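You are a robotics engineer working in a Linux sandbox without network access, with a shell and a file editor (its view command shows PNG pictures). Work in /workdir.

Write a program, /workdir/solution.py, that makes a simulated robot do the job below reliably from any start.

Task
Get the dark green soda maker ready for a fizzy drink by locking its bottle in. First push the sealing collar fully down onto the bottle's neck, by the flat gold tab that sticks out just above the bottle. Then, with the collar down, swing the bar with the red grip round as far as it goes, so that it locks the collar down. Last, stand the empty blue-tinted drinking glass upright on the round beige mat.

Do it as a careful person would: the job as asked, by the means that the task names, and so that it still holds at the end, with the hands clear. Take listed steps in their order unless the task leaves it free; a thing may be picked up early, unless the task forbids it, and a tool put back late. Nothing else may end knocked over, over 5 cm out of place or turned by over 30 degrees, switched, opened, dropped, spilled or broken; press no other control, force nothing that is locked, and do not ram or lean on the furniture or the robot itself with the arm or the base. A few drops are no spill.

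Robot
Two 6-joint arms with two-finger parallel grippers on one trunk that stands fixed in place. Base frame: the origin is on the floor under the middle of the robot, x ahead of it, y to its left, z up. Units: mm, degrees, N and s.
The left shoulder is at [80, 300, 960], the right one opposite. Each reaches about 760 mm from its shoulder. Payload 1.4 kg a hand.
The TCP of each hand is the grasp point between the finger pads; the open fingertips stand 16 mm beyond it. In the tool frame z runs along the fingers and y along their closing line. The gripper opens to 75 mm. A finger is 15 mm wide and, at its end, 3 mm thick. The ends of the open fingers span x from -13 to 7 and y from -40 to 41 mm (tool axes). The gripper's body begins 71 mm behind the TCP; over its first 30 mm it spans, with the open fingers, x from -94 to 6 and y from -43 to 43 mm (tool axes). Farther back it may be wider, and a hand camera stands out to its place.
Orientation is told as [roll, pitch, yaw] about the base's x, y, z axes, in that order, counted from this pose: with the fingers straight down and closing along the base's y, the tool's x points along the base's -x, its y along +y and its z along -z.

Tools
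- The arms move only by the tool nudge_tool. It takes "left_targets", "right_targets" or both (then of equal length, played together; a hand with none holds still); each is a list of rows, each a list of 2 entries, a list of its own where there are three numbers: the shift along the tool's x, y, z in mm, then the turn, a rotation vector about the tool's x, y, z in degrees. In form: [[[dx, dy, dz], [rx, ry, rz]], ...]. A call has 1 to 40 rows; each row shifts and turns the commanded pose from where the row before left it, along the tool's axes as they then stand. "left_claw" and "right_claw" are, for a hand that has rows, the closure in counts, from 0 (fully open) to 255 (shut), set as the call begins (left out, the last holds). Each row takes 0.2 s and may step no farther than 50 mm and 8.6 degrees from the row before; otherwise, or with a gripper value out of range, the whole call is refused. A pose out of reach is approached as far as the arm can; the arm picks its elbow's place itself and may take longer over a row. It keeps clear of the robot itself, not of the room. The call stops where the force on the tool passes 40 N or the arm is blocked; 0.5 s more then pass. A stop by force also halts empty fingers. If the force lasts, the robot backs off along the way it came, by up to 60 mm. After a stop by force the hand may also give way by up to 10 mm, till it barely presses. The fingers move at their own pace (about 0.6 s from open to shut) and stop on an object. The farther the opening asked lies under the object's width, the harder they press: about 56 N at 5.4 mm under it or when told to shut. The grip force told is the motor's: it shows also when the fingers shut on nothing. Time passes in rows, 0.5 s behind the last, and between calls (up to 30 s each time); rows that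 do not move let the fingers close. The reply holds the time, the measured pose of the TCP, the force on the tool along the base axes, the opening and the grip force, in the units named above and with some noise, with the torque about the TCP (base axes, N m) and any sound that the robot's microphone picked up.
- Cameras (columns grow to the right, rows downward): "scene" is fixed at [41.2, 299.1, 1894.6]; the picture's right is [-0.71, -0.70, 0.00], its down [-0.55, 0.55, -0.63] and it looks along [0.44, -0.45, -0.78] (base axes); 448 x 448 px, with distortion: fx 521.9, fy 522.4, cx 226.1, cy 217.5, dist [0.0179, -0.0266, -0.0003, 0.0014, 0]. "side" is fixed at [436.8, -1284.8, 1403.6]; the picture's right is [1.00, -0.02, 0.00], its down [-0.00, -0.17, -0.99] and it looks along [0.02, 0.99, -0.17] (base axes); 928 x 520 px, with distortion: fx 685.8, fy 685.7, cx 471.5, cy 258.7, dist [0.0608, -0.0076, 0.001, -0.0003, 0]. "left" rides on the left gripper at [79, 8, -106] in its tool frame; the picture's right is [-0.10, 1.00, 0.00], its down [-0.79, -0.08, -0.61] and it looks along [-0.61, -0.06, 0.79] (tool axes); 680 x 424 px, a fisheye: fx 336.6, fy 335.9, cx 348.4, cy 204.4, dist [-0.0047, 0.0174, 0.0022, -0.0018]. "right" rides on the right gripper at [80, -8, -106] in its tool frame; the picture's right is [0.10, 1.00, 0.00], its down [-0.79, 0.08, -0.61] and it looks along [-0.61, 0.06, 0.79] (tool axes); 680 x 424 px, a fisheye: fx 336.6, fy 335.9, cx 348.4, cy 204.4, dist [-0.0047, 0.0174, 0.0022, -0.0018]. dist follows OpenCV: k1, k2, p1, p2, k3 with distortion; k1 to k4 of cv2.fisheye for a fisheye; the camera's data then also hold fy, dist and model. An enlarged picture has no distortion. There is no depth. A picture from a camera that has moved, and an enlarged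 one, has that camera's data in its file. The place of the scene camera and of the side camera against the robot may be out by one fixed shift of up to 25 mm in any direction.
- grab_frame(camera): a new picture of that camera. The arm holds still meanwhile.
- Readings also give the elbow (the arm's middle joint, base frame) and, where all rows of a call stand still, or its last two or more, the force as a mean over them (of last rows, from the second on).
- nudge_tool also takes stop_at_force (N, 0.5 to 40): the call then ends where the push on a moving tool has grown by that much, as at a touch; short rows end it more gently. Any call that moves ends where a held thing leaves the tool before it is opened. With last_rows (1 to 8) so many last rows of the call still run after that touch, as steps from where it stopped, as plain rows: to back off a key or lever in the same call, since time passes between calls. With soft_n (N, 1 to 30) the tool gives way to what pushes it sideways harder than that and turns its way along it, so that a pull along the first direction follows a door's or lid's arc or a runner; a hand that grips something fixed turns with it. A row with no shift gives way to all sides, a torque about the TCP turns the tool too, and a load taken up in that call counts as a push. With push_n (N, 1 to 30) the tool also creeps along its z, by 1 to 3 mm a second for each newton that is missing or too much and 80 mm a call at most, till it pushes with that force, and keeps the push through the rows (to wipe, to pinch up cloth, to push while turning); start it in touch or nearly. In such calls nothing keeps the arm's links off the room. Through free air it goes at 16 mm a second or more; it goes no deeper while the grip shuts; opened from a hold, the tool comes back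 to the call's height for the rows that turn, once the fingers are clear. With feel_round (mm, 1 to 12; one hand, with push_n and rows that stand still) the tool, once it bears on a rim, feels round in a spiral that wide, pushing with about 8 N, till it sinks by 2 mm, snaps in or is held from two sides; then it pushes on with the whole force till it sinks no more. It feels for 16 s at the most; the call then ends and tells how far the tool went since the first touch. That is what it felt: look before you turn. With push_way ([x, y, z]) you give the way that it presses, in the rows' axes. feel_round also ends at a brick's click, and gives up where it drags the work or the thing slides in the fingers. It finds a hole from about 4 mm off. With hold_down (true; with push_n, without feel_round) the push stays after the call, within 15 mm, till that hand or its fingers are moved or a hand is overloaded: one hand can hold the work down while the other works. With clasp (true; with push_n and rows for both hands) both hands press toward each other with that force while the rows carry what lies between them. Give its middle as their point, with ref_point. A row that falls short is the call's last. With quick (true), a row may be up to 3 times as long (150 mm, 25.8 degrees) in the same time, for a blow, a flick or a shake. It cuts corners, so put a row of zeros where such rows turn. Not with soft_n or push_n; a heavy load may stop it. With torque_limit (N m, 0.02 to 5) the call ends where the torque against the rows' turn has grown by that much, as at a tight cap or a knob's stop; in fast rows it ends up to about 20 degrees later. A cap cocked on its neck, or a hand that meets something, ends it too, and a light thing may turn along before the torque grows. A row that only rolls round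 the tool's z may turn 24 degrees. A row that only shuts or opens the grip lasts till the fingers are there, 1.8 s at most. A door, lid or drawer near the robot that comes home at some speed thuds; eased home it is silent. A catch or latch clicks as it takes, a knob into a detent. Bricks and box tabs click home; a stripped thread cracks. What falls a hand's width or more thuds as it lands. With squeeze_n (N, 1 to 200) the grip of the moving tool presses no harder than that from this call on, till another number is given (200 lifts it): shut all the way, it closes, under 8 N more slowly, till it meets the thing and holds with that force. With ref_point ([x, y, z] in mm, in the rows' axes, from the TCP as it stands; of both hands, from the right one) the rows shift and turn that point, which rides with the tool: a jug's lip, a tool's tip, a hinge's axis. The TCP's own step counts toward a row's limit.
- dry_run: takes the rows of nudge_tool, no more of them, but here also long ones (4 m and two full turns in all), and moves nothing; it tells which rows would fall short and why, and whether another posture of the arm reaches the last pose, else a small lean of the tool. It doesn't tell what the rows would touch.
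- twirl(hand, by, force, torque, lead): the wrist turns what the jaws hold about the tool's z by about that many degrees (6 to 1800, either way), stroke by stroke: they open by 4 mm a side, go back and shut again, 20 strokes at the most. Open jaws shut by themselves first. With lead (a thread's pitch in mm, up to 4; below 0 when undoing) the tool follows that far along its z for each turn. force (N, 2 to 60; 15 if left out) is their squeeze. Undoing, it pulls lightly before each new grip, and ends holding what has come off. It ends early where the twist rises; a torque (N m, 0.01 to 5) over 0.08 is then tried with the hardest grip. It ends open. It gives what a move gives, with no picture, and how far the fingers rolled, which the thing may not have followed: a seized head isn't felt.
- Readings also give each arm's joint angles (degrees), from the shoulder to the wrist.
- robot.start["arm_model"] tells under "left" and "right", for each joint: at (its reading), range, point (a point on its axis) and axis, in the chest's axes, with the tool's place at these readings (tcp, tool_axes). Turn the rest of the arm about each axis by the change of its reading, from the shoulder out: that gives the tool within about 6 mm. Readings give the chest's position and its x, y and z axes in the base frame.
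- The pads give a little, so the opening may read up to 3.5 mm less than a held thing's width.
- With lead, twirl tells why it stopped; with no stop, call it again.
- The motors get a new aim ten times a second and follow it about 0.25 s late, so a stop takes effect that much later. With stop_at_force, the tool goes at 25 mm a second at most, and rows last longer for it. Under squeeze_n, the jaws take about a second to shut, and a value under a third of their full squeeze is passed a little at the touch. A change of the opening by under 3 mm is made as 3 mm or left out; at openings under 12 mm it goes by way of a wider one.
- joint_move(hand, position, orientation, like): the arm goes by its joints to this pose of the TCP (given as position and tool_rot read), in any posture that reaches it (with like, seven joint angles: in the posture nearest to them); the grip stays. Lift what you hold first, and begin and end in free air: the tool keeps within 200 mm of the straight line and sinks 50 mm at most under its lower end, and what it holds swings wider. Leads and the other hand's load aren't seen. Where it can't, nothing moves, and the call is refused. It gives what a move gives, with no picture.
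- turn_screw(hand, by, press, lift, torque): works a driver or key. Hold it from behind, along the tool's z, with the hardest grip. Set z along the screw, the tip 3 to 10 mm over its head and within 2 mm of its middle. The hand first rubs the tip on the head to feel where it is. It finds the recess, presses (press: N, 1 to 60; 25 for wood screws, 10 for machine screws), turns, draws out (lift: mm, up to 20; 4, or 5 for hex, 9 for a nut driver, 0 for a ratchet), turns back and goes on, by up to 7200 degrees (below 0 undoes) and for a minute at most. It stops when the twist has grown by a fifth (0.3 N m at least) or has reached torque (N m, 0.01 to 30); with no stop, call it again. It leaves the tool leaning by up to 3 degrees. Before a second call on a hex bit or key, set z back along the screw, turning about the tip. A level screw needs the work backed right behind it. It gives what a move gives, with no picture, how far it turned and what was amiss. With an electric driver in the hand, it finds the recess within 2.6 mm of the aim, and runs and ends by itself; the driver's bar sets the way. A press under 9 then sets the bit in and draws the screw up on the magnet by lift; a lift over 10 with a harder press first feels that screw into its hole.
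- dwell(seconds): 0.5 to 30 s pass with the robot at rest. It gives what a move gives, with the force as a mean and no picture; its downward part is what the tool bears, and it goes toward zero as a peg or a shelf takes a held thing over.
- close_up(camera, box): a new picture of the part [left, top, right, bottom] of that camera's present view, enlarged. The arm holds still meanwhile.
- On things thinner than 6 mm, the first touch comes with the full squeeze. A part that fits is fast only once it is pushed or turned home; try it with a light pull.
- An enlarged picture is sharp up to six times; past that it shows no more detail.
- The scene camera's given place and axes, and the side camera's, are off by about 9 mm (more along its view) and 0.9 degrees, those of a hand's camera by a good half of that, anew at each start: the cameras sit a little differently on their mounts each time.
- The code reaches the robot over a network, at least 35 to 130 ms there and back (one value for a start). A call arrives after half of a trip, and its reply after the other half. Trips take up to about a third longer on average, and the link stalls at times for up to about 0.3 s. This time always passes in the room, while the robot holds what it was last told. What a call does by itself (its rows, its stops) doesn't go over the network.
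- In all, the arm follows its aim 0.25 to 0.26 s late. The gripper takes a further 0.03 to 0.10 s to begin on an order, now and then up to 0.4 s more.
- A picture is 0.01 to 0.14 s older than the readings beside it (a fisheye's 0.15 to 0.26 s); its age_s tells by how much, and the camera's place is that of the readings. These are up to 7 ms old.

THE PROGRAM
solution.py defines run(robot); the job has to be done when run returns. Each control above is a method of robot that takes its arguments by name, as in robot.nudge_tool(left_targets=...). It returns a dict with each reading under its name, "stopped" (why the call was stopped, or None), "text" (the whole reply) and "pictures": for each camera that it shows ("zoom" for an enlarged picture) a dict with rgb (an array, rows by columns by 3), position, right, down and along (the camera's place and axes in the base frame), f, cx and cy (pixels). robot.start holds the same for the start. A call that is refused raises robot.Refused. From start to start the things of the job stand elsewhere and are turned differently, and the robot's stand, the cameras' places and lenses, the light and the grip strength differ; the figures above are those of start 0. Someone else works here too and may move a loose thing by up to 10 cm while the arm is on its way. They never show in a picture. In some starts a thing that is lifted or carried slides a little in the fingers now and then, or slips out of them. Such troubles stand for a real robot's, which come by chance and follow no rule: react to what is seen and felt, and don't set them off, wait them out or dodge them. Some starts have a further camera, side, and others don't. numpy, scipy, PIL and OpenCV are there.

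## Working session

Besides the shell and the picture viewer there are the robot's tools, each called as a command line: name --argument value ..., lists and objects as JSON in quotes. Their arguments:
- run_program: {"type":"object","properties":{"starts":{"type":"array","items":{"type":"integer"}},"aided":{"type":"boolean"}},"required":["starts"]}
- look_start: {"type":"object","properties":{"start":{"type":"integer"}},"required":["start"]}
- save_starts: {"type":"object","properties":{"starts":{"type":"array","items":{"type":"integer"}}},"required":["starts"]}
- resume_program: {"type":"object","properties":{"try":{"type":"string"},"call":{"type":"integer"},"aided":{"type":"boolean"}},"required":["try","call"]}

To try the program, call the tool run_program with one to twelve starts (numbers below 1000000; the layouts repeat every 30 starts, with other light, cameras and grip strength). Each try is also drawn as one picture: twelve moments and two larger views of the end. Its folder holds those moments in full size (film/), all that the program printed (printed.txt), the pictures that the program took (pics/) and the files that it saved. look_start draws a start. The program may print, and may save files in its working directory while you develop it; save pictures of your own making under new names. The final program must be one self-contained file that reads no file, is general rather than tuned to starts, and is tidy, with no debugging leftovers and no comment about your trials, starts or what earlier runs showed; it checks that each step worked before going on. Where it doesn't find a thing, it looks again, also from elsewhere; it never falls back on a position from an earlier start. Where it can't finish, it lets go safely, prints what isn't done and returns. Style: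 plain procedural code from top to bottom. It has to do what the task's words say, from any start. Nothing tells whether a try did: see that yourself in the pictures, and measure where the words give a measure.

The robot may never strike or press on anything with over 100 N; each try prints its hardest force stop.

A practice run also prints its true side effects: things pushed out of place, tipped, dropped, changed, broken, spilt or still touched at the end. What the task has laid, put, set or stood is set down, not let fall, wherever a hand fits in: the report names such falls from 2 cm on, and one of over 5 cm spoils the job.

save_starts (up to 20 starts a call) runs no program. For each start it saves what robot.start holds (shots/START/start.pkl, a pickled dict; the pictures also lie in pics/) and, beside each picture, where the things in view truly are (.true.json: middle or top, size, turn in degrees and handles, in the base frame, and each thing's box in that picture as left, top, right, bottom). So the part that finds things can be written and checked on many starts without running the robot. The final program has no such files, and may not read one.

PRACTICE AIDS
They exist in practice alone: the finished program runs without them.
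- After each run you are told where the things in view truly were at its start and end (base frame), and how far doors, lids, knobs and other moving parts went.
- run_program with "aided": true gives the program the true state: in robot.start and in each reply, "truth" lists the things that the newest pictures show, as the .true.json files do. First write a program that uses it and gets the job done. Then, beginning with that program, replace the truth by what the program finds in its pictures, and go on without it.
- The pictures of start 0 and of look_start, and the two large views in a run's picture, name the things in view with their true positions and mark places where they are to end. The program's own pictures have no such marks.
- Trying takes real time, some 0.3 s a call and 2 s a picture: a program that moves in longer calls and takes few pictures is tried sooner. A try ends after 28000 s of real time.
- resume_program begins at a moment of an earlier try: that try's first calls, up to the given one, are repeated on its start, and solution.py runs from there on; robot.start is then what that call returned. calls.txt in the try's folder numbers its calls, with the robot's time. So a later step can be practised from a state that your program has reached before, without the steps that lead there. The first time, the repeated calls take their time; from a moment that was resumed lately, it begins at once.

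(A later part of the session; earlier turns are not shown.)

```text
truly, at the end (base frame, mm): soda maker sealing collar middle [561.0, 151.0, 1179.0], slid to 8.0 (shut 0.0, open 8.0); soda maker lock bar middle [560.0, 129.0, 1194.0], turned to 40.0 degrees (shut 0.0, open 40.0); water glass middle [506.0, -31.0, 992.0], turned -144.0 degrees; round table mat middle [508.0, -27.0, 937.0], turned -82.0 degrees; back ring switch middle [422.0, 385.0, 944.0], turned to -8.0 degrees (shut -8.0, open 8.0); back ring plus button middle [423.0, 417.0, 941.0], slid to -0.0 (shut 0.0, open 2.0); back ring minus button middle [423.0, 477.0, 941.0], slid to -0.0 (shut 0.0, open 2.0); front ring plus button middle [423.0, 567.0, 941.0], slid to -0.0 (shut 0.0, open 2.0); soda bottle middle [580.0, 151.0, 1062.0], turned -91.0 degrees; soda maker gas button middle [590.0, 151.0, 1253.0], slid to -0.0 (shut 0.0, open 2.0); coffee capsule lid middle [659.0, -200.0, 1161.0], turned to -0.0 degrees (shut 0.0, open 92.0); front ring switch middle [422.0, 659.0, 944.0], turned to -8.0 degrees (shut -8.0, open 8.0); soda maker middle [622.0, 151.0, 1092.0], turned -91.0 degrees
truly, parts that move: soda maker sealing collar slides from 0 (shut) to 8 (open) mm: 0.3 at the start, 0.3 to 8 on the way, 8 at the end; soda maker lock bar turns from 0 (shut) to 40 (open) degrees: 0 at the start, 0 to 40 on the way, 40 at the end; back ring switch turns from -8 (shut) to 8 (open) degrees: -8 at the start, -8 to -8 on the way, -8 at the end; back ring plus button slides from 0 (shut) to 2 (open) mm: -0 at the start, -0 to -0 on the way, -0 at the end; back ring minus button slides from 0 (shut) to 2 (open) mm: -0 at the start, -0 to -0 on the way, -0 at the end; front ring plus button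 slides from 0 (shut) to 2 (open) mm: -0 at the start, -0 to -0 on the way, -0 at the end; front ring minus button slides from 0 (shut) to 2 (open) mm: -0 at the start, -0 to -0 on the way, -0 at the end; cutlery drawer slides from 0 (shut) to 377 (open) mm: 0 at the start, 0 to 0 on the way, 0 at the end
The bottle is locked in and the glass stands on the mat.

start 42: the program ran to its end; ended at 168 s after 120 calls; force stops 0; side effects: none; picture: runs/026_start42/film.png
truly, at the start (base frame, mm): soda maker sealing collar middle [561.0, 50.0, 1187.0], slid to 0.3 (shut 0.0, open 8.0); soda maker lock bar middle [574.0, -9.0, 1194.0], turned to 0.0 degrees (shut 0.0, open 40.0); water glass middle [445.0, 230.0, 988.0], turned 119.0 degrees; round table mat middle [464.0, -107.0, 937.0], turned -96.0 degrees; back ring switch middle [422.0, 285.0, 944.0], turned to -8.0 degrees (shut -8.0, open 8.0); back ring plus button middle [423.0, 317.0, 941.0], slid to -0.0 (shut 0.0, open 2.0); back ring minus button middle [423.0, 377.0, 941.0], slid to -0.0 (shut 0.0, open 2.0); front ring plus button middle [423.0, 467.0, 941.0], slid to -0.0 (shut 0.0, open 2.0); front ring minus button middle [423.0, 527.0, 941.0], slid to -0.0 (shut 0.0, open 2.0); front ring switch middle [422.0, 559.0, 944.0], turned to -8.0 degrees (shut -8.0, open 8.0); cutlery drawer middle [483.0, 390.0, 756.0], slid to 0.0 (shut 0.0, open 377.0); soda bottle middle [580.0, 50.0, 1062.0], turned -90.0 degrees; soda maker middle [623.0, 50.0, 1092.0], turned -90.0 degrees; soda maker gas button middle [590.0, 50.0, 1253.0], slid to -0.0 (shut 0.0, open 2.0)
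truly, at the end (base frame, mm): soda maker sealing collar middle [561.0, 51.0, 1179.0], slid to 8.0 (shut 0.0, open 8.0); soda maker lock bar middle [560.0, 29.0, 1194.0], turned to 40.0 degrees (shut 0.0, open 40.0); water glass middle [462.0, -101.0, 992.0], turned 85.0 degrees; round table mat middle [464.0, -107.0, 937.0], turned -96.0 degrees; back ring plus button middle [423.0, 317.0, 941.0], slid to -0.0 (shut 0.0, open 2.0); back ring minus button middle [423.0, 377.0, 941.0], slid to -0.0 (shut 0.0, open 2.0); back ring switch middle [422.0, 285.0, 944.0], turned to -8.0 degrees (shut -8.0, open 8.0); front ring plus button middle [423.0, 467.0, 941.0], slid to -0.0 (shut 0.0, open 2.0); front ring minus button middle [423.0, 527.0, 941.0], slid to -0.0 (shut 0.0, open 2.0); front ring switch middle [422.0, 559.0, 944.0], turned to -8.0 degrees (shut -8.0, open 8.0); coffee capsule lid middle [659.0, -300.0, 1161.0], turned to -0.0 degrees (shut 0.0, open 92.0); soda bottle middle [580.0, 51.0, 1062.0], turned -90.0 degrees; soda maker gas button middle [590.0, 51.0, 1254.0], slid to -0.0 (shut 0.0, open 2.0); cutlery drawer middle [483.0, 390.0, 756.0], slid to 0.0 (shut 0.0, open 377.0)
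truly, parts that move: soda maker sealing collar slides from 0 (shut) to 8 (open) mm: 0.3 at the start, 0.3 to 8 on the way, 8 at the end; soda maker lock bar turns from 0 (shut) to 40 (open) degrees: 0 at the start, 0 to 40 on the way, 40 at the end; back ring switch turns from -8 (shut) to 8 (open) degrees: -8 at the start, -8 to -8 on the way, -8 at the end; back ring plus button slides from 0 (shut) to 2 (open) mm: -0 at the start, -0 to -0 on the way, -0 at the end; back ring minus button slides from 0 (shut) to 2 (open) mm: -0 at the start, -0 to -0 on the way, -0 at the end; front ring plus button slides from 0 (shut) to 2 (open) mm: -0 at the start, -0 to -0 on the way, -0 at the end; front ring minus button slides from 0 (shut) to 2 (open) mm: -0 at the start, -0 to -0 on the way, -0 at the end; front ring switch turns from -8 (shut) to 8 (open) degrees: -8 at the start, -8 to -8 on the way, -8 at the end
The bottle is locked in and the glass stands on the mat.

start 43: the program ran to its end; ended at 178 s after 132 calls; force stops 0; side effects: none; picture: runs/026_start43/film.png
truly, at the start (base frame, mm): soda maker sealing collar middle [561.0, 50.0, 1187.0], slid to 0.3 (shut 0.0, open 8.0); soda maker lock bar middle [574.0, -9.0, 1194.0], turned to 0.0 degrees (shut 0.0, open 40.0); water glass middle [633.0, 176.0, 988.0], turned -116.0 degrees; round table mat middle [526.0, -115.0, 937.0], turned 171.0 degrees; back ring switch middle [422.0, 285.0, 944.0], turned to -8.0 degrees (shut -8.0, open 8.0); back ring plus button middle [423.0, 317.0, 941.0], slid to -0.0 (shut 0.0, open 2.0); back ring minus button middle [423.0, 377.0, 941.0], slid to -0.0 (shut 0.0, open 2.0); front ring plus button middle [423.0, 467.0, 941.0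], slid to -0.0 (shut 0.0, open 2.0); front ring minus button middle [423.0, 527.0, 941.0], slid to -0.0 (shut 0.0, open 2.0); front ring switch middle [422.0, 559.0, 944.0], turned to -8.0 degrees (shut -8.0, open 8.0); cutlery drawer middle [483.0, 390.0, 756.0], slid to 0.0 (shut 0.0, open 377.0); soda bottle middle [580.0, 50.0, 1062.0], turned -90.0 degrees; soda maker middle [623.0, 50.0, 1092.0], turned -90.0 degrees; soda maker gas button middle [590.0, 50.0, 1253.0], slid to -0.0 (shut 0.0, open 2.0)
truly, at the end (base frame, mm): soda maker sealing collar middle [561.0, 51.0, 1179.0], slid to 8.0 (shut 0.0, open 8.0); soda maker lock bar middle [560.0, 29.0, 1194.0], turned to 40.0 degrees (shut 0.0, open 40.0); water glass middle [523.0, -113.0, 992.0], turned -152.0 degrees; round table mat middle [526.0, -115.0, 937.0], turned 171.0 degrees; back ring plus button middle [423.0, 317.0, 941.0], slid to -0.0 (shut 0.0, open 2.0); back ring minus button middle [423.0, 377.0, 941.0], slid to -0.0 (shut 0.0, open 2.0); back ring switch middle [422.0, 285.0, 944.0], turned to -8.0 degrees (shut -8.0, open 8.0); front ring plus button middle [423.0, 467.0, 941.0], slid to -0.0 (shut 0.0, open 2.0); front ring minus button middle [423.0, 527.0, 941.0], slid to -0.0 (shut 0.0, open 2.0); front ring switch middle [422.0, 559.0, 944.0], turned to -8.0 degrees (shut -8.0, open 8.0); coffee capsule lid middle [659.0, -300.0, 1161.0], turned to -0.0 degrees (shut 0.0, open 92.0); soda bottle middle [580.0, 51.0, 1062.0], turned -90.0 degrees; cutlery drawer middle [483.0, 390.0, 756.0], slid to 0.0 (shut 0.0, open 377.0); soda maker gas button middle [590.0, 51.0, 1254.0], slid to -0.0 (shut 0.0, open 2.0)
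truly, parts that move: soda maker sealing collar slides from 0 (shut) to 8 (open) mm: 0.3 at the start, 0.3 to 8 on the way, 8 at the end; soda maker lock bar turns from 0 (shut) to 40 (open) degrees: 0 at the start, 0 to 40 on the way, 40 at the end; back ring switch turns from -8 (shut) to 8 (open) degrees: -8 at the start, -8 to -8 on the way, -8 at the end; back ring plus button slides from 0 (shut) to 2 (open) mm: -0 at the start, -0 to -0 on the way, -0 at the end; back ring minus button slides from 0 (shut) to 2 (open) mm: -0 at the start, -0 to -0 on the way, -0 at the end; front ring plus button slides from 0 (shut) to 2 (open) mm: -0 at the start, -0 to -0 on the way, -0 at the end; front ring minus button slides from 0 (shut) to 2 (open) mm: -0 at the start, -0 to -0 on the way, -0 at the end; front ring switch turns from -8 (shut) to 8 (open) degrees: -8 at the start, -8 to -8 on the way, -8 at the end
The bottle is locked in and the glass stands on the mat.

start 45: the program ran to its end; ended at 173 s after 121 calls; force stops 0; side effects: none; picture: runs/026_start45/film.png
truly, at the start (base frame, mm): soda maker sealing collar middle [611.0, 100.0, 1187.0], slid to 0.3 (shut 0.0, open 8.0); soda maker lock bar middle [624.0, 41.0, 1194.0], turned to 0.0 degrees (shut 0.0, open 40.0); water glass middle [540.0, 229.0, 988.0], turned -96.0 degrees; round table mat middle [507.0, -138.0, 937.0], turned 25.0 degrees; back ring switch middle [472.0, 335.0, 944.0], turned to -8.0 degrees (shut -8.0, open 8.0); back ring plus button middle [473.0, 367.0, 941.0], slid to -0.0 (shut 0.0, open 2.0); back ring minus button middle [473.0, 427.0, 941.0], slid to -0.0 (shut 0.0, open 2.0); front ring plus button middle [473.0, 517.0, 941.0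], slid to -0.0 (shut 0.0, open 2.0); front ring minus button middle [473.0, 577.0, 941.0], slid to -0.0 (shut 0.0, open 2.0); front ring switch middle [472.0, 609.0, 944.0], turned to -8.0 degrees (shut -8.0, open 8.0); soda bottle middle [630.0, 100.0, 1062.0], turned -90.0 degrees; cutlery drawer middle [533.0, 440.0, 756.0], slid to 0.0 (shut 0.0, open 377.0); soda maker middle [673.0, 100.0, 1092.0], turned -90.0 degrees; soda maker gas button middle [640.0, 100.0, 1253.0], slid to -0.0 (shut 0.0, open 2.0)
truly, at the end (base frame, mm): soda maker sealing collar middle [611.0, 100.0, 1179.0], slid to 8.0 (shut 0.0, open 8.0); soda maker lock bar middle [610.0, 78.0, 1194.0], turned to 40.0 degrees (shut 0.0, open 40.0); water glass middle [508.0, -135.0, 992.0], turned -131.0 degrees; round table mat middle [507.0, -138.0, 937.0], turned 25.0 degrees; back ring switch middle [472.0, 335.0, 944.0], turned to -8.0 degrees (shut -8.0, open 8.0); back ring plus button middle [473.0, 367.0, 941.0], slid to -0.0 (shut 0.0, open 2.0); back ring minus button middle [473.0, 427.0, 941.0], slid to -0.0 (shut 0.0, open 2.0); front ring plus button middle [473.0, 517.0, 941.0], slid to -0.0 (shut 0.0, open 2.0); front ring minus button middle [473.0, 577.0, 941.0], slid to -0.0 (shut 0.0, open 2.0); front ring switch middle [472.0, 609.0, 944.0], turned to -8.0 degrees (shut -8.0, open 8.0); soda bottle middle [630.0, 100.0, 1062.0], turned -90.0 degrees; coffee capsule lid middle [709.0, -250.0, 1161.0], turned to -0.0 degrees (shut 0.0, open 92.0); soda maker gas button middle [640.0, 100.0, 1254.0], slid to -0.0 (shut 0.0, open 2.0)
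truly, parts that move: soda maker sealing collar slides from 0 (shut) to 8 (open) mm: 0.3 at the start, 0.3 to 8 on the way, 8 at the end; soda maker lock bar turns from 0 (shut) to 40 (open) degrees: 0 at the start, 0 to 40 on the way, 40 at the end; back ring switch turns from -8 (shut) to 8 (open) degrees: -8 at the start, -8 to -8 on the way, -8 at the end; back ring plus button slides from 0 (shut) to 2 (open) mm: -0 at the start, -0 to -0 on the way, -0 at the end; back ring minus button slides from 0 (shut) to 2 (open) mm: -0 at the start, -0 to -0 on the way, -0 at the end; front ring plus button slides from 0 (shut) to 2 (open) mm: -0 at the start, -0 to -0 on the way, -0 at the end; front ring minus button slides from 0 (shut) to 2 (open) mm: -0 at the start, -0 to -0 on the way, -0 at the end; front ring switch turns from -8 (shut) to 8 (open) degrees: -8 at the start, -8 to -8 on the way, -8 at the end
The bottle is locked in and the glass stands on the mat.

start 46: the program ran to its end; ended at 173 s after 127 calls; force stops 0; side effects: none; picture: runs/026_start46/film.png
truly, at the start (base frame, mm): soda maker sealing collar middle [611.0, 0.0, 1187.0], slid to 0.3 (shut 0.0, open 8.0); soda maker lock bar middle [624.0, -59.0, 1194.0], turned to 0.0 degrees (shut 0.0, open 40.0); water glass middle [569.0, 165.0, 988.0], turned 67.0 degrees; round table mat middle [482.0, -163.0, 937.0], turned 172.0 degrees; back ring minus button middle [473.0, 327.0, 941.0], slid to -0.0 (shut 0.0, open 2.0); back ring plus button middle [473.0, 267.0, 941.0], slid to -0.0 (shut 0.0, open 2.0); back ring switch middle [472.0, 235.0, 944.0], turned to -8.0 degrees (shut -8.0, open 8.0); front ring plus button middle [473.0, 417.0, 941.0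], slid to -0.0 (shut 0.0, open 2.0); front ring minus button middle [473.0, 477.0, 941.0], slid to -0.0 (shut 0.0, open 2.0); front ring switch middle [472.0, 509.0, 944.0], turned to -8.0 degrees (shut -8.0, open 8.0); cutlery drawer middle [533.0, 340.0, 756.0], slid to 0.0 (shut 0.0, open 377.0); soda bottle middle [630.0, 0.0, 1062.0], turned -90.0 degrees
truly, at the end (base frame, mm): soda maker sealing collar middle [611.0, 1.0, 1179.0], slid to 8.0 (shut 0.0, open 8.0); soda maker lock bar middle [610.0, -21.0, 1194.0], turned to 40.0 degrees (shut 0.0, open 40.0); water glass middle [477.0, -170.0, 992.0], turned 33.0 degrees; round table mat middle [482.0, -163.0, 937.0], turned 172.0 degrees; back ring minus button middle [473.0, 327.0, 941.0], slid to -0.0 (shut 0.0, open 2.0); back ring plus button middle [473.0, 267.0, 941.0], slid to -0.0 (shut 0.0, open 2.0); front ring plus button middle [473.0, 417.0, 941.0], slid to -0.0 (shut 0.0, open 2.0); back ring switch middle [472.0, 235.0, 944.0], turned to -8.0 degrees (shut -8.0, open 8.0); front ring minus button middle [473.0, 477.0, 941.0], slid to -0.0 (shut 0.0, open 2.0); front ring switch middle [472.0, 509.0, 944.0], turned to -8.0 degrees (shut -8.0, open 8.0); coffee capsule lid middle [709.0, -350.0, 1161.0], turned to -0.0 degrees (shut 0.0, open 92.0)
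truly, parts that move: soda maker sealing collar slides from 0 (shut) to 8 (open) mm: 0.3 at the start, 0.3 to 8 on the way, 8 at the end; soda maker lock bar turns from 0 (shut) to 40 (open) degrees: 0 at the start, 0 to 40 on the way, 40 at the end; back ring minus button slides from 0 (shut) to 2 (open) mm: -0 at the start, -0 to -0 on the way, -0 at the end; back ring plus button slides from 0 (shut) to 2 (open) mm: -0 at the start, -0 to -0 on the way, -0 at the end; back ring switch turns from -8 (shut) to 8 (open) degrees: -8 at the start, -8 to -8 on the way, -8 at the end; front ring plus button slides from 0 (shut) to 2 (open) mm: -0 at the start, -0 to -0 on the way, -0 at the end; front ring minus button slides from 0 (shut) to 2 (open) mm: -0 at the start, -0 to -0 on the way, -0 at the end; front ring switch turns from -8 (shut) to 8 (open) degrees: -8 at the start, -8 to -8 on the way, -8 at the end
The bottle is locked in and the glass stands on the mat.

start 47: the program ran to its end; ended at 167 s after 119 calls; force stops 0; side effects: none; picture: runs/026_start47/film.png
truly, at the start (base frame, mm): soda maker sealing collar middle [561.0, 50.0, 1187.0], slid to 0.3 (shut 0.0, open 8.0); soda maker lock bar middle [574.0, -9.0, 1194.0], turned to 0.0 degrees (shut 0.0, open 40.0); water glass middle [440.0, 228.0, 988.0], turned 130.0 degrees; round table mat middle [473.0, -190.0, 937.0], turned 109.0 degrees; back ring switch middle [422.0, 285.0, 944.0], turned to -8.0 degrees (shut -8.0, open 8.0); back ring plus button middle [423.0, 317.0, 941.0], slid to -0.0 (shut 0.0, open 2.0); back ring minus button middle [423.0, 377.0, 941.0], slid to -0.0 (shut 0.0, open 2.0); front ring plus button middle [423.0, 467.0, 941.0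], slid to -0.0 (shut 0.0, open 2.0); front ring minus button middle [423.0, 527.0, 941.0], slid to -0.0 (shut 0.0, open 2.0); front ring switch middle [422.0, 559.0, 944.0], turned to -8.0 degrees (shut -8.0, open 8.0); cutlery drawer middle [483.0, 390.0, 756.0], slid to 0.0 (shut 0.0, open 377.0); soda bottle middle [580.0, 50.0, 1062.0], turned -90.0 degrees; soda maker middle [623.0, 50.0, 1092.0], turned -90.0 degrees; soda maker gas button middle [590.0, 50.0, 1253.0], slid to -0.0 (shut 0.0, open 2.0)
truly, at the end (base frame, mm): soda maker sealing collar middle [561.0, 50.0, 1179.0], slid to 8.0 (shut 0.0, open 8.0); soda maker lock bar middle [560.0, 28.0, 1194.0], turned to 40.0 degrees (shut 0.0, open 40.0); water glass middle [474.0, -188.0, 992.0], turned 92.0 degrees; round table mat middle [473.0, -190.0, 937.0], turned 109.0 degrees; back ring plus button middle [423.0, 317.0, 941.0], slid to -0.0 (shut 0.0, open 2.0); back ring minus button middle [423.0, 377.0, 941.0], slid to -0.0 (shut 0.0, open 2.0); back ring switch middle [422.0, 285.0, 944.0], turned to -8.0 degrees (shut -8.0, open 8.0); front ring plus button middle [423.0, 467.0, 941.0], slid to -0.0 (shut 0.0, open 2.0); front ring minus button middle [423.0, 527.0, 941.0], slid to -0.0 (shut 0.0, open 2.0); front ring switch middle [422.0, 559.0, 944.0], turned to -8.0 degrees (shut -8.0, open 8.0); coffee capsule lid middle [659.0, -300.0, 1161.0], turned to -0.0 degrees (shut 0.0, open 92.0); soda bottle middle [580.0, 50.0, 1062.0], turned -90.0 degrees; soda maker gas button middle [590.0, 50.0, 1253.0], slid to -0.0 (shut 0.0, open 2.0)
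truly, parts that move: soda maker sealing collar slides from 0 (shut) to 8 (open) mm: 0.3 at the start, 0.3 to 8 on the way, 8 at the end; soda maker lock bar turns from 0 (shut) to 40 (open) degrees: 0 at the start, 0 to 40 on the way, 40 at the end; back ring switch turns from -8 (shut) to 8 (open) degrees: -8 at the start, -8 to -8 on the way, -8 at the end; back ring plus button slides from 0 (shut) to 2 (open) mm: -0 at the start, -0 to -0 on the way, -0 at the end; back ring minus button slides from 0 (shut) to 2 (open) mm: -0 at the start, -0 to -0 on the way, -0 at the end; front ring plus button slides from 0 (shut) to 2 (open) mm: -0 at the start, -0 to -0 on the way, -0 at the end; front ring minus button slides from 0 (shut) to 2 (open) mm: -0 at the start, -0 to -0 on the way, -0 at the end; front ring switch turns from -8 (shut) to 8 (open) degrees: -8 at the start, -8 to -8 on the way, -8 at the end
The bottle is locked in and the glass stands on the mat.

start 49: the program ran to its end; ended at 208 s after 158 calls; force stops 0; side effects: none; picture: runs/026_start49/film.png
truly, at the start (base frame, mm): soda maker sealing collar middle [561.0, 50.0, 1187.0], slid to 0.3 (shut 0.0, open 8.0); soda maker lock bar middle [574.0, -9.0, 1194.0], turned to 0.0 degrees (shut 0.0, open 40.0); water glass middle [650.0, 201.0, 988.0], turned 138.0 degrees; round table mat middle [634.0, -137.0, 937.0], turned -92.0 degrees; back ring switch middle [422.0, 285.0, 944.0], turned to -8.0 degrees (shut -8.0, open 8.0); back ring plus button middle [423.0, 317.0, 941.0], slid to -0.0 (shut 0.0, open 2.0); back ring minus button middle [423.0, 377.0, 941.0], slid to -0.0 (shut 0.0, open 2.0); front ring plus button middle [423.0, 467.0, 941.0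], slid to -0.0 (shut 0.0, open 2.0); front ring minus button middle [423.0, 527.0, 941.0], slid to -0.0 (shut 0.0, open 2.0); front ring switch middle [422.0, 559.0, 944.0], turned to -8.0 degrees (shut -8.0, open 8.0); cutlery drawer middle [483.0, 390.0, 756.0], slid to 0.0 (shut 0.0, open 377.0); soda bottle middle [580.0, 50.0, 1062.0], turned -90.0 degrees; soda maker middle [623.0, 50.0, 1092.0], turned -90.0 degrees; soda maker gas button middle [590.0, 50.0, 1253.0], slid to -0.0 (shut 0.0, open 2.0)
truly, at the end (base frame, mm): soda maker sealing collar middle [561.0, 51.0, 1179.0], slid to 8.0 (shut 0.0, open 8.0); soda maker lock bar middle [560.0, 29.0, 1194.0], turned to 40.0 degrees (shut 0.0, open 40.0); water glass middle [631.0, -139.0, 992.0], turned 57.0 degrees; round table mat middle [634.0, -137.0, 937.0], turned -92.0 degrees; back ring minus button middle [423.0, 377.0, 941.0], slid to -0.0 (shut 0.0, open 2.0); back ring switch middle [422.0, 285.0, 944.0], turned to -8.0 degrees (shut -8.0, open 8.0); front ring plus button middle [423.0, 467.0, 941.0], slid to -0.0 (shut 0.0, open 2.0); coffee capsule lid middle [659.0, -300.0, 1161.0], turned to -0.0 degrees (shut 0.0, open 92.0); soda bottle middle [580.0, 51.0, 1062.0], turned -90.0 degrees; soda maker gas button middle [590.0, 51.0, 1253.0], slid to -0.0 (shut 0.0, open 2.0); cutlery drawer middle [483.0, 390.0, 756.0], slid to 0.0 (shut 0.0, open 377.0)
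truly, parts that move: soda maker sealing collar slides from 0 (shut) to 8 (open) mm: 0.3 at the start, 0.3 to 8 on the way, 8 at the end; soda maker lock bar turns from 0 (shut) to 40 (open) degrees: 0 at the start, 0 to 40 on the way, 40 at the end; back ring switch turns from -8 (shut) to 8 (open) degrees: -8 at the start, -8 to -8 on the way, -8 at the end; back ring plus button slides from 0 (shut) to 2 (open) mm: -0 at the start, -0 to -0 on the way, -0 at the end; back ring minus button slides from 0 (shut) to 2 (open) mm: -0 at the start, -0 to -0 on the way, -0 at the end; front ring plus button slides from 0 (shut) to 2 (open) mm: -0 at the start, -0 to -0 on the way, -0 at the end; front ring minus button slides from 0 (shut) to 2 (open) mm: -0 at the start, -0 to -0 on the way, -0 at the end; front ring switch turns from -8 (shut) to 8 (open) degrees: -8 at the start, -8 to -8 on the way, -8 at the end
The bottle is locked in and the glass stands on the mat.

start 50: the program ran to its end; ended at 206 s after 161 calls; force stops 0; side effects: none; picture: runs/026_start50/film.png
truly, at the start (base frame, mm): soda maker sealing collar middle [611.0, 100.0, 1187.0], slid to 0.3 (shut 0.0, open 8.0); soda maker lock bar middle [624.0, 41.0, 1194.0], turned to 0.0 degrees (shut 0.0, open 40.0); water glass middle [562.0, 236.0, 988.0], turned -104.0 degrees; round table mat middle [643.0, -89.0, 937.0], turned -179.0 degrees; back ring switch middle [472.0, 335.0, 944.0], turned to -8.0 degrees (shut -8.0, open 8.0); back ring plus button middle [473.0, 367.0, 941.0], slid to -0.0 (shut 0.0, open 2.0); back ring minus button middle [473.0, 427.0, 941.0], slid to -0.0 (shut 0.0, open 2.0); front ring plus button middle [473.0, 517.0, 941.0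], slid to -0.0 (shut 0.0, open 2.0); front ring minus button middle [473.0, 577.0, 941.0], slid to -0.0 (shut 0.0, open 2.0); front ring switch middle [472.0, 609.0, 944.0], turned to -8.0 degrees (shut -8.0, open 8.0); soda bottle middle [630.0, 100.0, 1062.0], turned -90.0 degrees; cutlery drawer middle [533.0, 440.0, 756.0], slid to 0.0 (shut 0.0, open 377.0); soda maker middle [673.0, 100.0, 1092.0], turned -90.0 degrees; soda maker gas button middle [640.0, 100.0, 1253.0], slid to -0.0 (shut 0.0, open 2.0)
truly, at the end (base frame, mm): soda maker sealing collar middle [611.0, 102.0, 1179.0], slid to 8.0 (shut 0.0, open 8.0); soda maker lock bar middle [610.0, 80.0, 1194.0], turned to 40.0 degrees (shut 0.0, open 40.0); water glass middle [640.0, -101.0, 992.0], turned -158.0 degrees; round table mat middle [643.0, -89.0, 937.0], turned -179.0 degrees; back ring switch middle [472.0, 335.0, 944.0], turned to -8.0 degrees (shut -8.0, open 8.0); back ring plus button middle [473.0, 367.0, 941.0], slid to -0.0 (shut 0.0, open 2.0); coffee capsule lid middle [709.0, -250.0, 1161.0], turned to -0.0 degrees (shut 0.0, open 92.0); soda bottle middle [630.0, 102.0, 1062.0], turned -91.0 degrees; soda maker gas button middle [640.0, 102.0, 1254.0], slid to -0.0 (shut 0.0, open 2.0)
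truly, parts that move: soda maker sealing collar slides from 0 (shut) to 8 (open) mm: 0.3 at the start, 0.3 to 8 on the way, 8 at the end; soda maker lock bar turns from 0 (shut) to 40 (open) degrees: 0 at the start, 0 to 40 on the way, 40 at the end; back ring switch turns from -8 (shut) to 8 (open) degrees: -8 at the start, -8 to -8 on the way, -8 at the end; back ring plus button slides from 0 (shut) to 2 (open) mm: -0 at the start, -0 to -0 on the way, -0 at the end; back ring minus button slides from 0 (shut) to 2 (open) mm: -0 at the start, -0 to -0 on the way, -0 at the end; front ring plus button slides from 0 (shut) to 2 (open) mm: -0 at the start, -0 to -0 on the way, -0 at the end; front ring minus button slides from 0 (shut) to 2 (open) mm: -0 at the start, -0 to -0 on the way, -0 at the end; front ring switch turns from -8 (shut) to 8 (open) degrees: -8 at the start, -8 to -8 on the way, -8 at the end
The bottle is locked in and the glass stands on the mat.

start 52: the program ran to its end; ended at 158 s after 121 calls; force stops 0; side effects: none; picture: runs/026_start52/film.png
truly, at the start (base frame, mm): soda maker sealing collar middle [561.0, -50.0, 1187.0], slid to 0.3 (shut 0.0, open 8.0); soda maker lock bar middle [574.0, -109.0, 1194.0], turned to 0.0 degrees (shut 0.0, open 40.0); water glass middle [441.0, 71.0, 988.0], turned -63.0 degrees; round table mat middle [566.0, -213.0, 937.0], turned 3.0 degrees; back ring minus button middle [423.0, 277.0, 941.0], slid to -0.0 (shut 0.0, open 2.0); front ring plus button middle [423.0, 367.0, 941.0], slid to -0.0 (shut 0.0, open 2.0); back ring plus button middle [423.0, 217.0, 941.0], slid to -0.0 (shut 0.0, open 2.0); back ring switch middle [422.0, 185.0, 944.0], turned to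 -8.0 degrees (shut -8.0, open 8.0); front ring minus button middle [423.0, 427.0, 941.0], slid to -0.0 (shut 0.0, open 2.0); front ring switch middle [422.0, 459.0, 944.0], turned to -8.0 degrees (shut -8.0, open 8.0); cutlery drawer middle [483.0, 290.0, 756.0], slid to 0.0 (shut 0.0, open 377.0); soda bottle middle [580.0, -50.0, 1062.0], turned -90.0 degrees; coffee capsule lid middle [659.0, -400.0, 1161.0], turned to -0.0 degrees (shut 0.0, open 92.0)
truly, at the end (base frame, mm): soda maker sealing collar middle [561.0, -49.0, 1179.0], slid to 8.0 (shut 0.0, open 8.0); soda maker lock bar middle [560.0, -71.0, 1194.0], turned to 40.0 degrees (shut 0.0, open 40.0); water glass middle [559.0, -214.0, 992.0], turned -97.0 degrees; round table mat middle [566.0, -213.0, 937.0], turned 3.0 degrees; front ring plus button middle [423.0, 367.0, 941.0], slid to -0.0 (shut 0.0, open 2.0); back ring minus button middle [423.0, 277.0, 941.0], slid to -0.0 (shut 0.0, open 2.0); front ring minus button middle [423.0, 427.0, 941.0], slid to -0.0 (shut 0.0, open 2.0); front ring switch middle [422.0, 459.0, 944.0], turned to -8.0 degrees (shut -8.0, open 8.0); back ring plus button middle [423.0, 217.0, 941.0], slid to -0.0 (shut 0.0, open 2.0); back ring switch middle [422.0, 185.0, 944.0], turned to -8.0 degrees (shut -8.0, open 8.0); coffee capsule lid middle [659.0, -400.0, 1161.0], turned to -0.0 degrees (shut 0.0, open 92.0); soda bottle middle [580.0, -49.0, 1062.0], turned -90.0 degrees; soda maker gas button middle [590.0, -49.0, 1253.0], slid to -0.0 (shut 0.0, open 2.0); cutlery drawer middle [483.0, 290.0, 756.0], slid to 0.0 (shut 0.0, open 377.0)
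truly, parts that move: soda maker sealing collar slides from 0 (shut) to 8 (open) mm: 0.3 at the start, 0.3 to 8 on the way, 8 at the end; soda maker lock bar turns from 0 (shut) to 40 (open) degrees: 0 at the start, 0 to 40 on the way, 40 at the end; back ring minus button slides from 0 (shut) to 2 (open) mm: -0 at the start, -0 to -0 on the way, -0 at the end; front ring plus button slides from 0 (shut) to 2 (open) mm: -0 at the start, -0 to -0 on the way, -0 at the end; back ring plus button slides from 0 (shut) to 2 (open) mm: -0 at the start, -0 to -0 on the way, -0 at the end; back ring switch turns from -8 (shut) to 8 (open) degrees: -8 at the start, -8 to -8 on the way, -8 at the end; front ring minus button slides from 0 (shut) to 2 (open) mm: -0 at the start, -0 to -0 on the way, -0 at the end; front ring switch turns from -8 (shut) to 8 (open) degrees: -8 at the start, -8 to -8 on the way, -8 at the end
The bottle is locked in and the glass stands on the mat.
```

```bash
cd /workdir && wc -l src/*.py && cat src/a_head.py src/b_geom.py
```

```text
   55 src/a_head.py
  108 src/b_geom.py
  286 src/c_vision.py
  152 src/d_move.py
  138 src/e_look.py
  171 src/f_maker.py
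  296 src/g_glass.py
   42 src/h_run.py
   42 src/z_debug.py
 1290 total
"""Lock the bottle into the soda maker, then stand the drinking glass on the mat.

The fixed cameras tell roughly where things stand. The hand cameras, checked against their own
fingertips, guide the last centimetres. Lengths are in mm, angles in degrees, forces in N.
"""
import cv2
import numpy as np
from scipy.spatial.transform import Rotation

X, Y, UP = np.eye(3)
ZERO = np.zeros(3)
WORKTOP = 935.0

# The arms. Joints: base, shoulder, elbow, wrist pitch, wrist yaw, wrist roll.
SIDE = {"left": 1.0, "right": -1.0}
UPPER_ARM, FOREARM, FOREARM_BEND, WRIST_LINK = 264.0, 252.2, 13.76, 74.0
WRIST_TO_TCP = np.array([44.0, 0.0, 166.3])
STRETCH = 513.4  # from shoulder to wrist; a straighter elbow doesn't follow its command
JOINT_LOW = np.array([-140.0, -88.0, 26.0, -88.0, -88.0, -118.0])
JOINT_HIGH = np.array([140.0, 118.0, 175.0, 88.0, 88.0, 118.0])
JOINT_STIFFNESS = np.array([80.0, 80.0, 80.0, 10.0, 10.0, 10.0])  # N m per radian
FINGERS_DOWN = np.diag([-1.0, 1.0, -1.0])
FINGERTIP = np.array([6.0, 0.0, 15.0])
# A finger's contour as its camera sees it (tool axes, y counted from the pad).
FINGER_CONTOUR = np.array([[-39.5, 0, -32], [-17.5, 0, 1], [-4.7, 0, 15.5], [6.3, 0, 15.5],
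                           [6.3, 2.9, 15.5], [7.1, 7.1, -12.3], [7.1, 17.2, -36.3], [7.1, 26.4, -59.3]])
# Balls (x, y, z, radius) that fill a finger and the rest of the hand; the last is the camera.
FINGER_BALLS = np.array([[0, 1, 9, 7], [-4, 3, -8, 9], [-4, 7, -30, 12], [-24, 5, -28, 12],
                         [-6, 13, -54, 15], [-42, 12, -54, 15], [-76, 12, -58, 15]], float)
HAND_BALLS = np.array([[-18, 24, -84, 25], [-18, -24, -84, 25], [-70, 24, -84, 25], [-70, -24, -84, 25],
                       [-44, 0, -120, 34], [-44, 0, -166, 38], [-100, 0, -166, 40], [20, 0, -108, 10],
                       [50, 0, -108, 10], [81, 0, -108, 16]], float)

# The soda maker, from the foot of its bottle's axis, x to its back: lower corner, upper corner, rounding.
MAKER_PARTS = {"head": ([-40, -44.5, 263], [140, 44.5, 315], [18, 18, 18]),
               "tab": ([-84, -18, 250.3], [-15, 18, 257.7], [2.5, 2.5, 2.5]),
               "grip": ([-7, -7, 263], [7, 7, 287], [7, 7, 1]),
               "button": ([-10, -20, 315], [30, 20, 322], [2, 2, 2]),
               "foot": ([-60, -62, 0], [145, 62, 18], [6, 6, 6]),
               "column": ([70, -48, 18], [135, 48, 263], [3, 3, 3]),
               "bottle": ([-40, -40, 18], [40, 40, 175], [40, 40, 10]),
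               "neck": ([-25, -25, 175], [25, 25, 260], [25, 25, 2])}
BAR_PIVOT = np.array([38.0, -22.0, 0.0])
BAR_LENGTH, BAR_REST, BAR_SWING, BITE_HEIGHT = 100.0, 220.0, 40.0, 250.0
BAR_IN_CLAMP = 26.5  # from this angle on the open fingers span the tab and the bar's end
COLLAR_TRAVEL = 8.0
TAB_SPOT = np.array([-61.0, 0.0, 258.0])
GLASS_RADIUS, GLASS_FOOT_RADIUS, GLASS_HEIGHT, GLASS_WEIGHT = 35.8, 30.0, 105.0, 2.3
MAT_RADIUS, MAT_HEIGHT = 75.0, 5.0
OVER_GLASS, LIFT, WELL_CENTRED = 150.0, 28.0, 20.0

# What is estimated of a thing: its foot, the camera's own tilt, and the maker's three angles and slides.
FOOT, TILT, YAW, COLLAR, BAR = slice(0, 3), slice(3, 6), 6, 7, 8


# ---------------------------------------------------------------- geometry

def unit(v):
    v = np.asarray(v, float)
    return v / (np.linalg.norm(v, axis=-1, keepdims=True) + 1e-12)


def length(v):
    return np.linalg.norm(v, axis=-1)


def turn(axis, degrees=1.0):
    return Rotation.from_rotvec(np.asarray(axis, float) * np.radians(degrees)).as_matrix()


def turn_vector(matrix):
    return np.degrees(Rotation.from_matrix(matrix).as_rotvec())


def heading(degrees):
    a = np.radians(degrees)
    return np.stack([np.cos(a), np.sin(a), 0 * a], -1)


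def bearing(v):
    return np.degrees(np.arctan2(v[1], v[0]))


def ramp(value, low, high):
    return np.clip((value - low) / (high - low), 0, 1)


def tool_axes(yaw, dip):
    """Fingers pointing along yaw and dip degrees below level, closing level, camera underneath."""
    return turn(UP, yaw) @ turn(Y, dip - 90) @ FINGERS_DOWN


def arm_base(hand):
    return np.array([60.0, 300.0 * SIDE[hand], 960.0])


def forward(hand, q):
    """The TCP, the tool's axes and the places of shoulder, elbow, wrist and knuckle."""
    out = heading(q[0])
    leans = np.radians([90, q[1], q[1] + q[2] - FOREARM_BEND, q[1] + q[2] + q[3]])
    links = np.outer(np.sin(leans), out) + np.outer(np.cos(leans), UP)
    joints = arm_base(hand) + np.cumsum(links * [[20], [UPPER_ARM], [FOREARM], [WRIST_LINK]], 0)
    axes = tool_axes(q[0], q[1] + q[2] + q[3] - 90) @ turn(X, -q[4]) @ turn(UP, q[5])
    return joints[3] + axes @ WRIST_TO_TCP, axes, joints


def inverse(hand, tcp, axes):
    """Joint angles for a pose, elbow up. A pose beyond reach is met short, at the same height."""
    knuckle = tcp - axes @ WRIST_TO_TCP - arm_base(hand)
    base = bearing(knuckle)
    out, fingers = heading(base), axes[:, 2]
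    yaw = np.degrees(np.arcsin(np.clip(fingers @ heading(base + 90), -1, 1)))
    lean = np.arctan2(fingers @ out, fingers[2]) % (2 * np.pi)
    h = knuckle[2] - WRIST_LINK * np.cos(lean)
    r = min(knuckle @ out - 20 - WRIST_LINK * np.sin(lean), np.sqrt(max(STRETCH ** 2 - h * h, 0)))
    bend = np.arccos(np.clip((r * r + h * h - UPPER_ARM ** 2 - FOREARM ** 2) / (2 * UPPER_ARM * FOREARM), -1, 1))
    shoulder = np.degrees(np.arctan2(r, h) - np.arctan2(FOREARM * np.sin(bend), UPPER_ARM + FOREARM * np.cos(bend)))
    elbow = np.degrees(bend) + FOREARM_BEND
    roll = bearing((tool_axes(base, np.degrees(lean) - 90) @ turn(X, -yaw)).T @ axes[:, 0])
    return np.array([base, shoulder, elbow, np.degrees(lean) - shoulder - elbow, yaw, roll])


def joint_margin(q):
    return min((q - JOINT_LOW).min(), (JOINT_HIGH - q).min())


def wind_up(hand, q, force):
    """How far the soft joints have to be commanded past q for the TCP to exert this force."""
    tcp = forward(hand, q)[0]
    work = np.array([(forward(hand, q + step)[0] - tcp) @ force / 1000 for step in 0.01 * np.eye(6)])
    return np.degrees(work / np.radians(0.01) / JOINT_STIFFNESS)


def arm_balls(hand, q, width):
    """Centres and radii of balls that fill the hand and the arm."""
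    tcp, axes, joints = forward(hand, q)
    finger = FINGER_BALLS + [0, width / 2, 0, 0]
    balls = np.vstack([finger, finger * [1, -1, 1, 1], HAND_BALLS])
    links = np.vstack([np.linspace(joints[0], joints[1], 7), np.linspace(joints[1], joints[2], 7)])
    return np.vstack([tcp + balls[:, :3] @ axes.T, links]), np.r_[balls[:, 3], np.full(14, 48.0)]


def maker_parts(state):
    """The maker's rounded boxes in its own frame, with collar and bar as the state has them."""
    shifts = {"tab": -state[COLLAR] * UP, "grip": BAR_PIVOT + BAR_LENGTH * heading(BAR_REST - state[BAR])}
    return {name: (low + shifts.get(name, ZERO), high + shifts.get(name, ZERO), np.array(rounding, float))
            for name, (low, high, rounding) in MAKER_PARTS.items()}


def on_maker(state, points):
    return state[FOOT] + np.asarray(points, float) @ turn(UP, state[YAW]).T


def maker_distance(state, points):
    """How far points lie outside the soda maker."""
    local = (points - state[FOOT]) @ turn(UP, state[YAW])
    gaps = []
    for low, high, rounding in maker_parts(state).values():
        beyond = np.maximum(np.maximum(low + rounding - local, local - high + rounding), 1e-6)
        gaps.append(length(beyond) * (1 - 1 / length(beyond / rounding)))
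    return np.min(gaps, 0)
```

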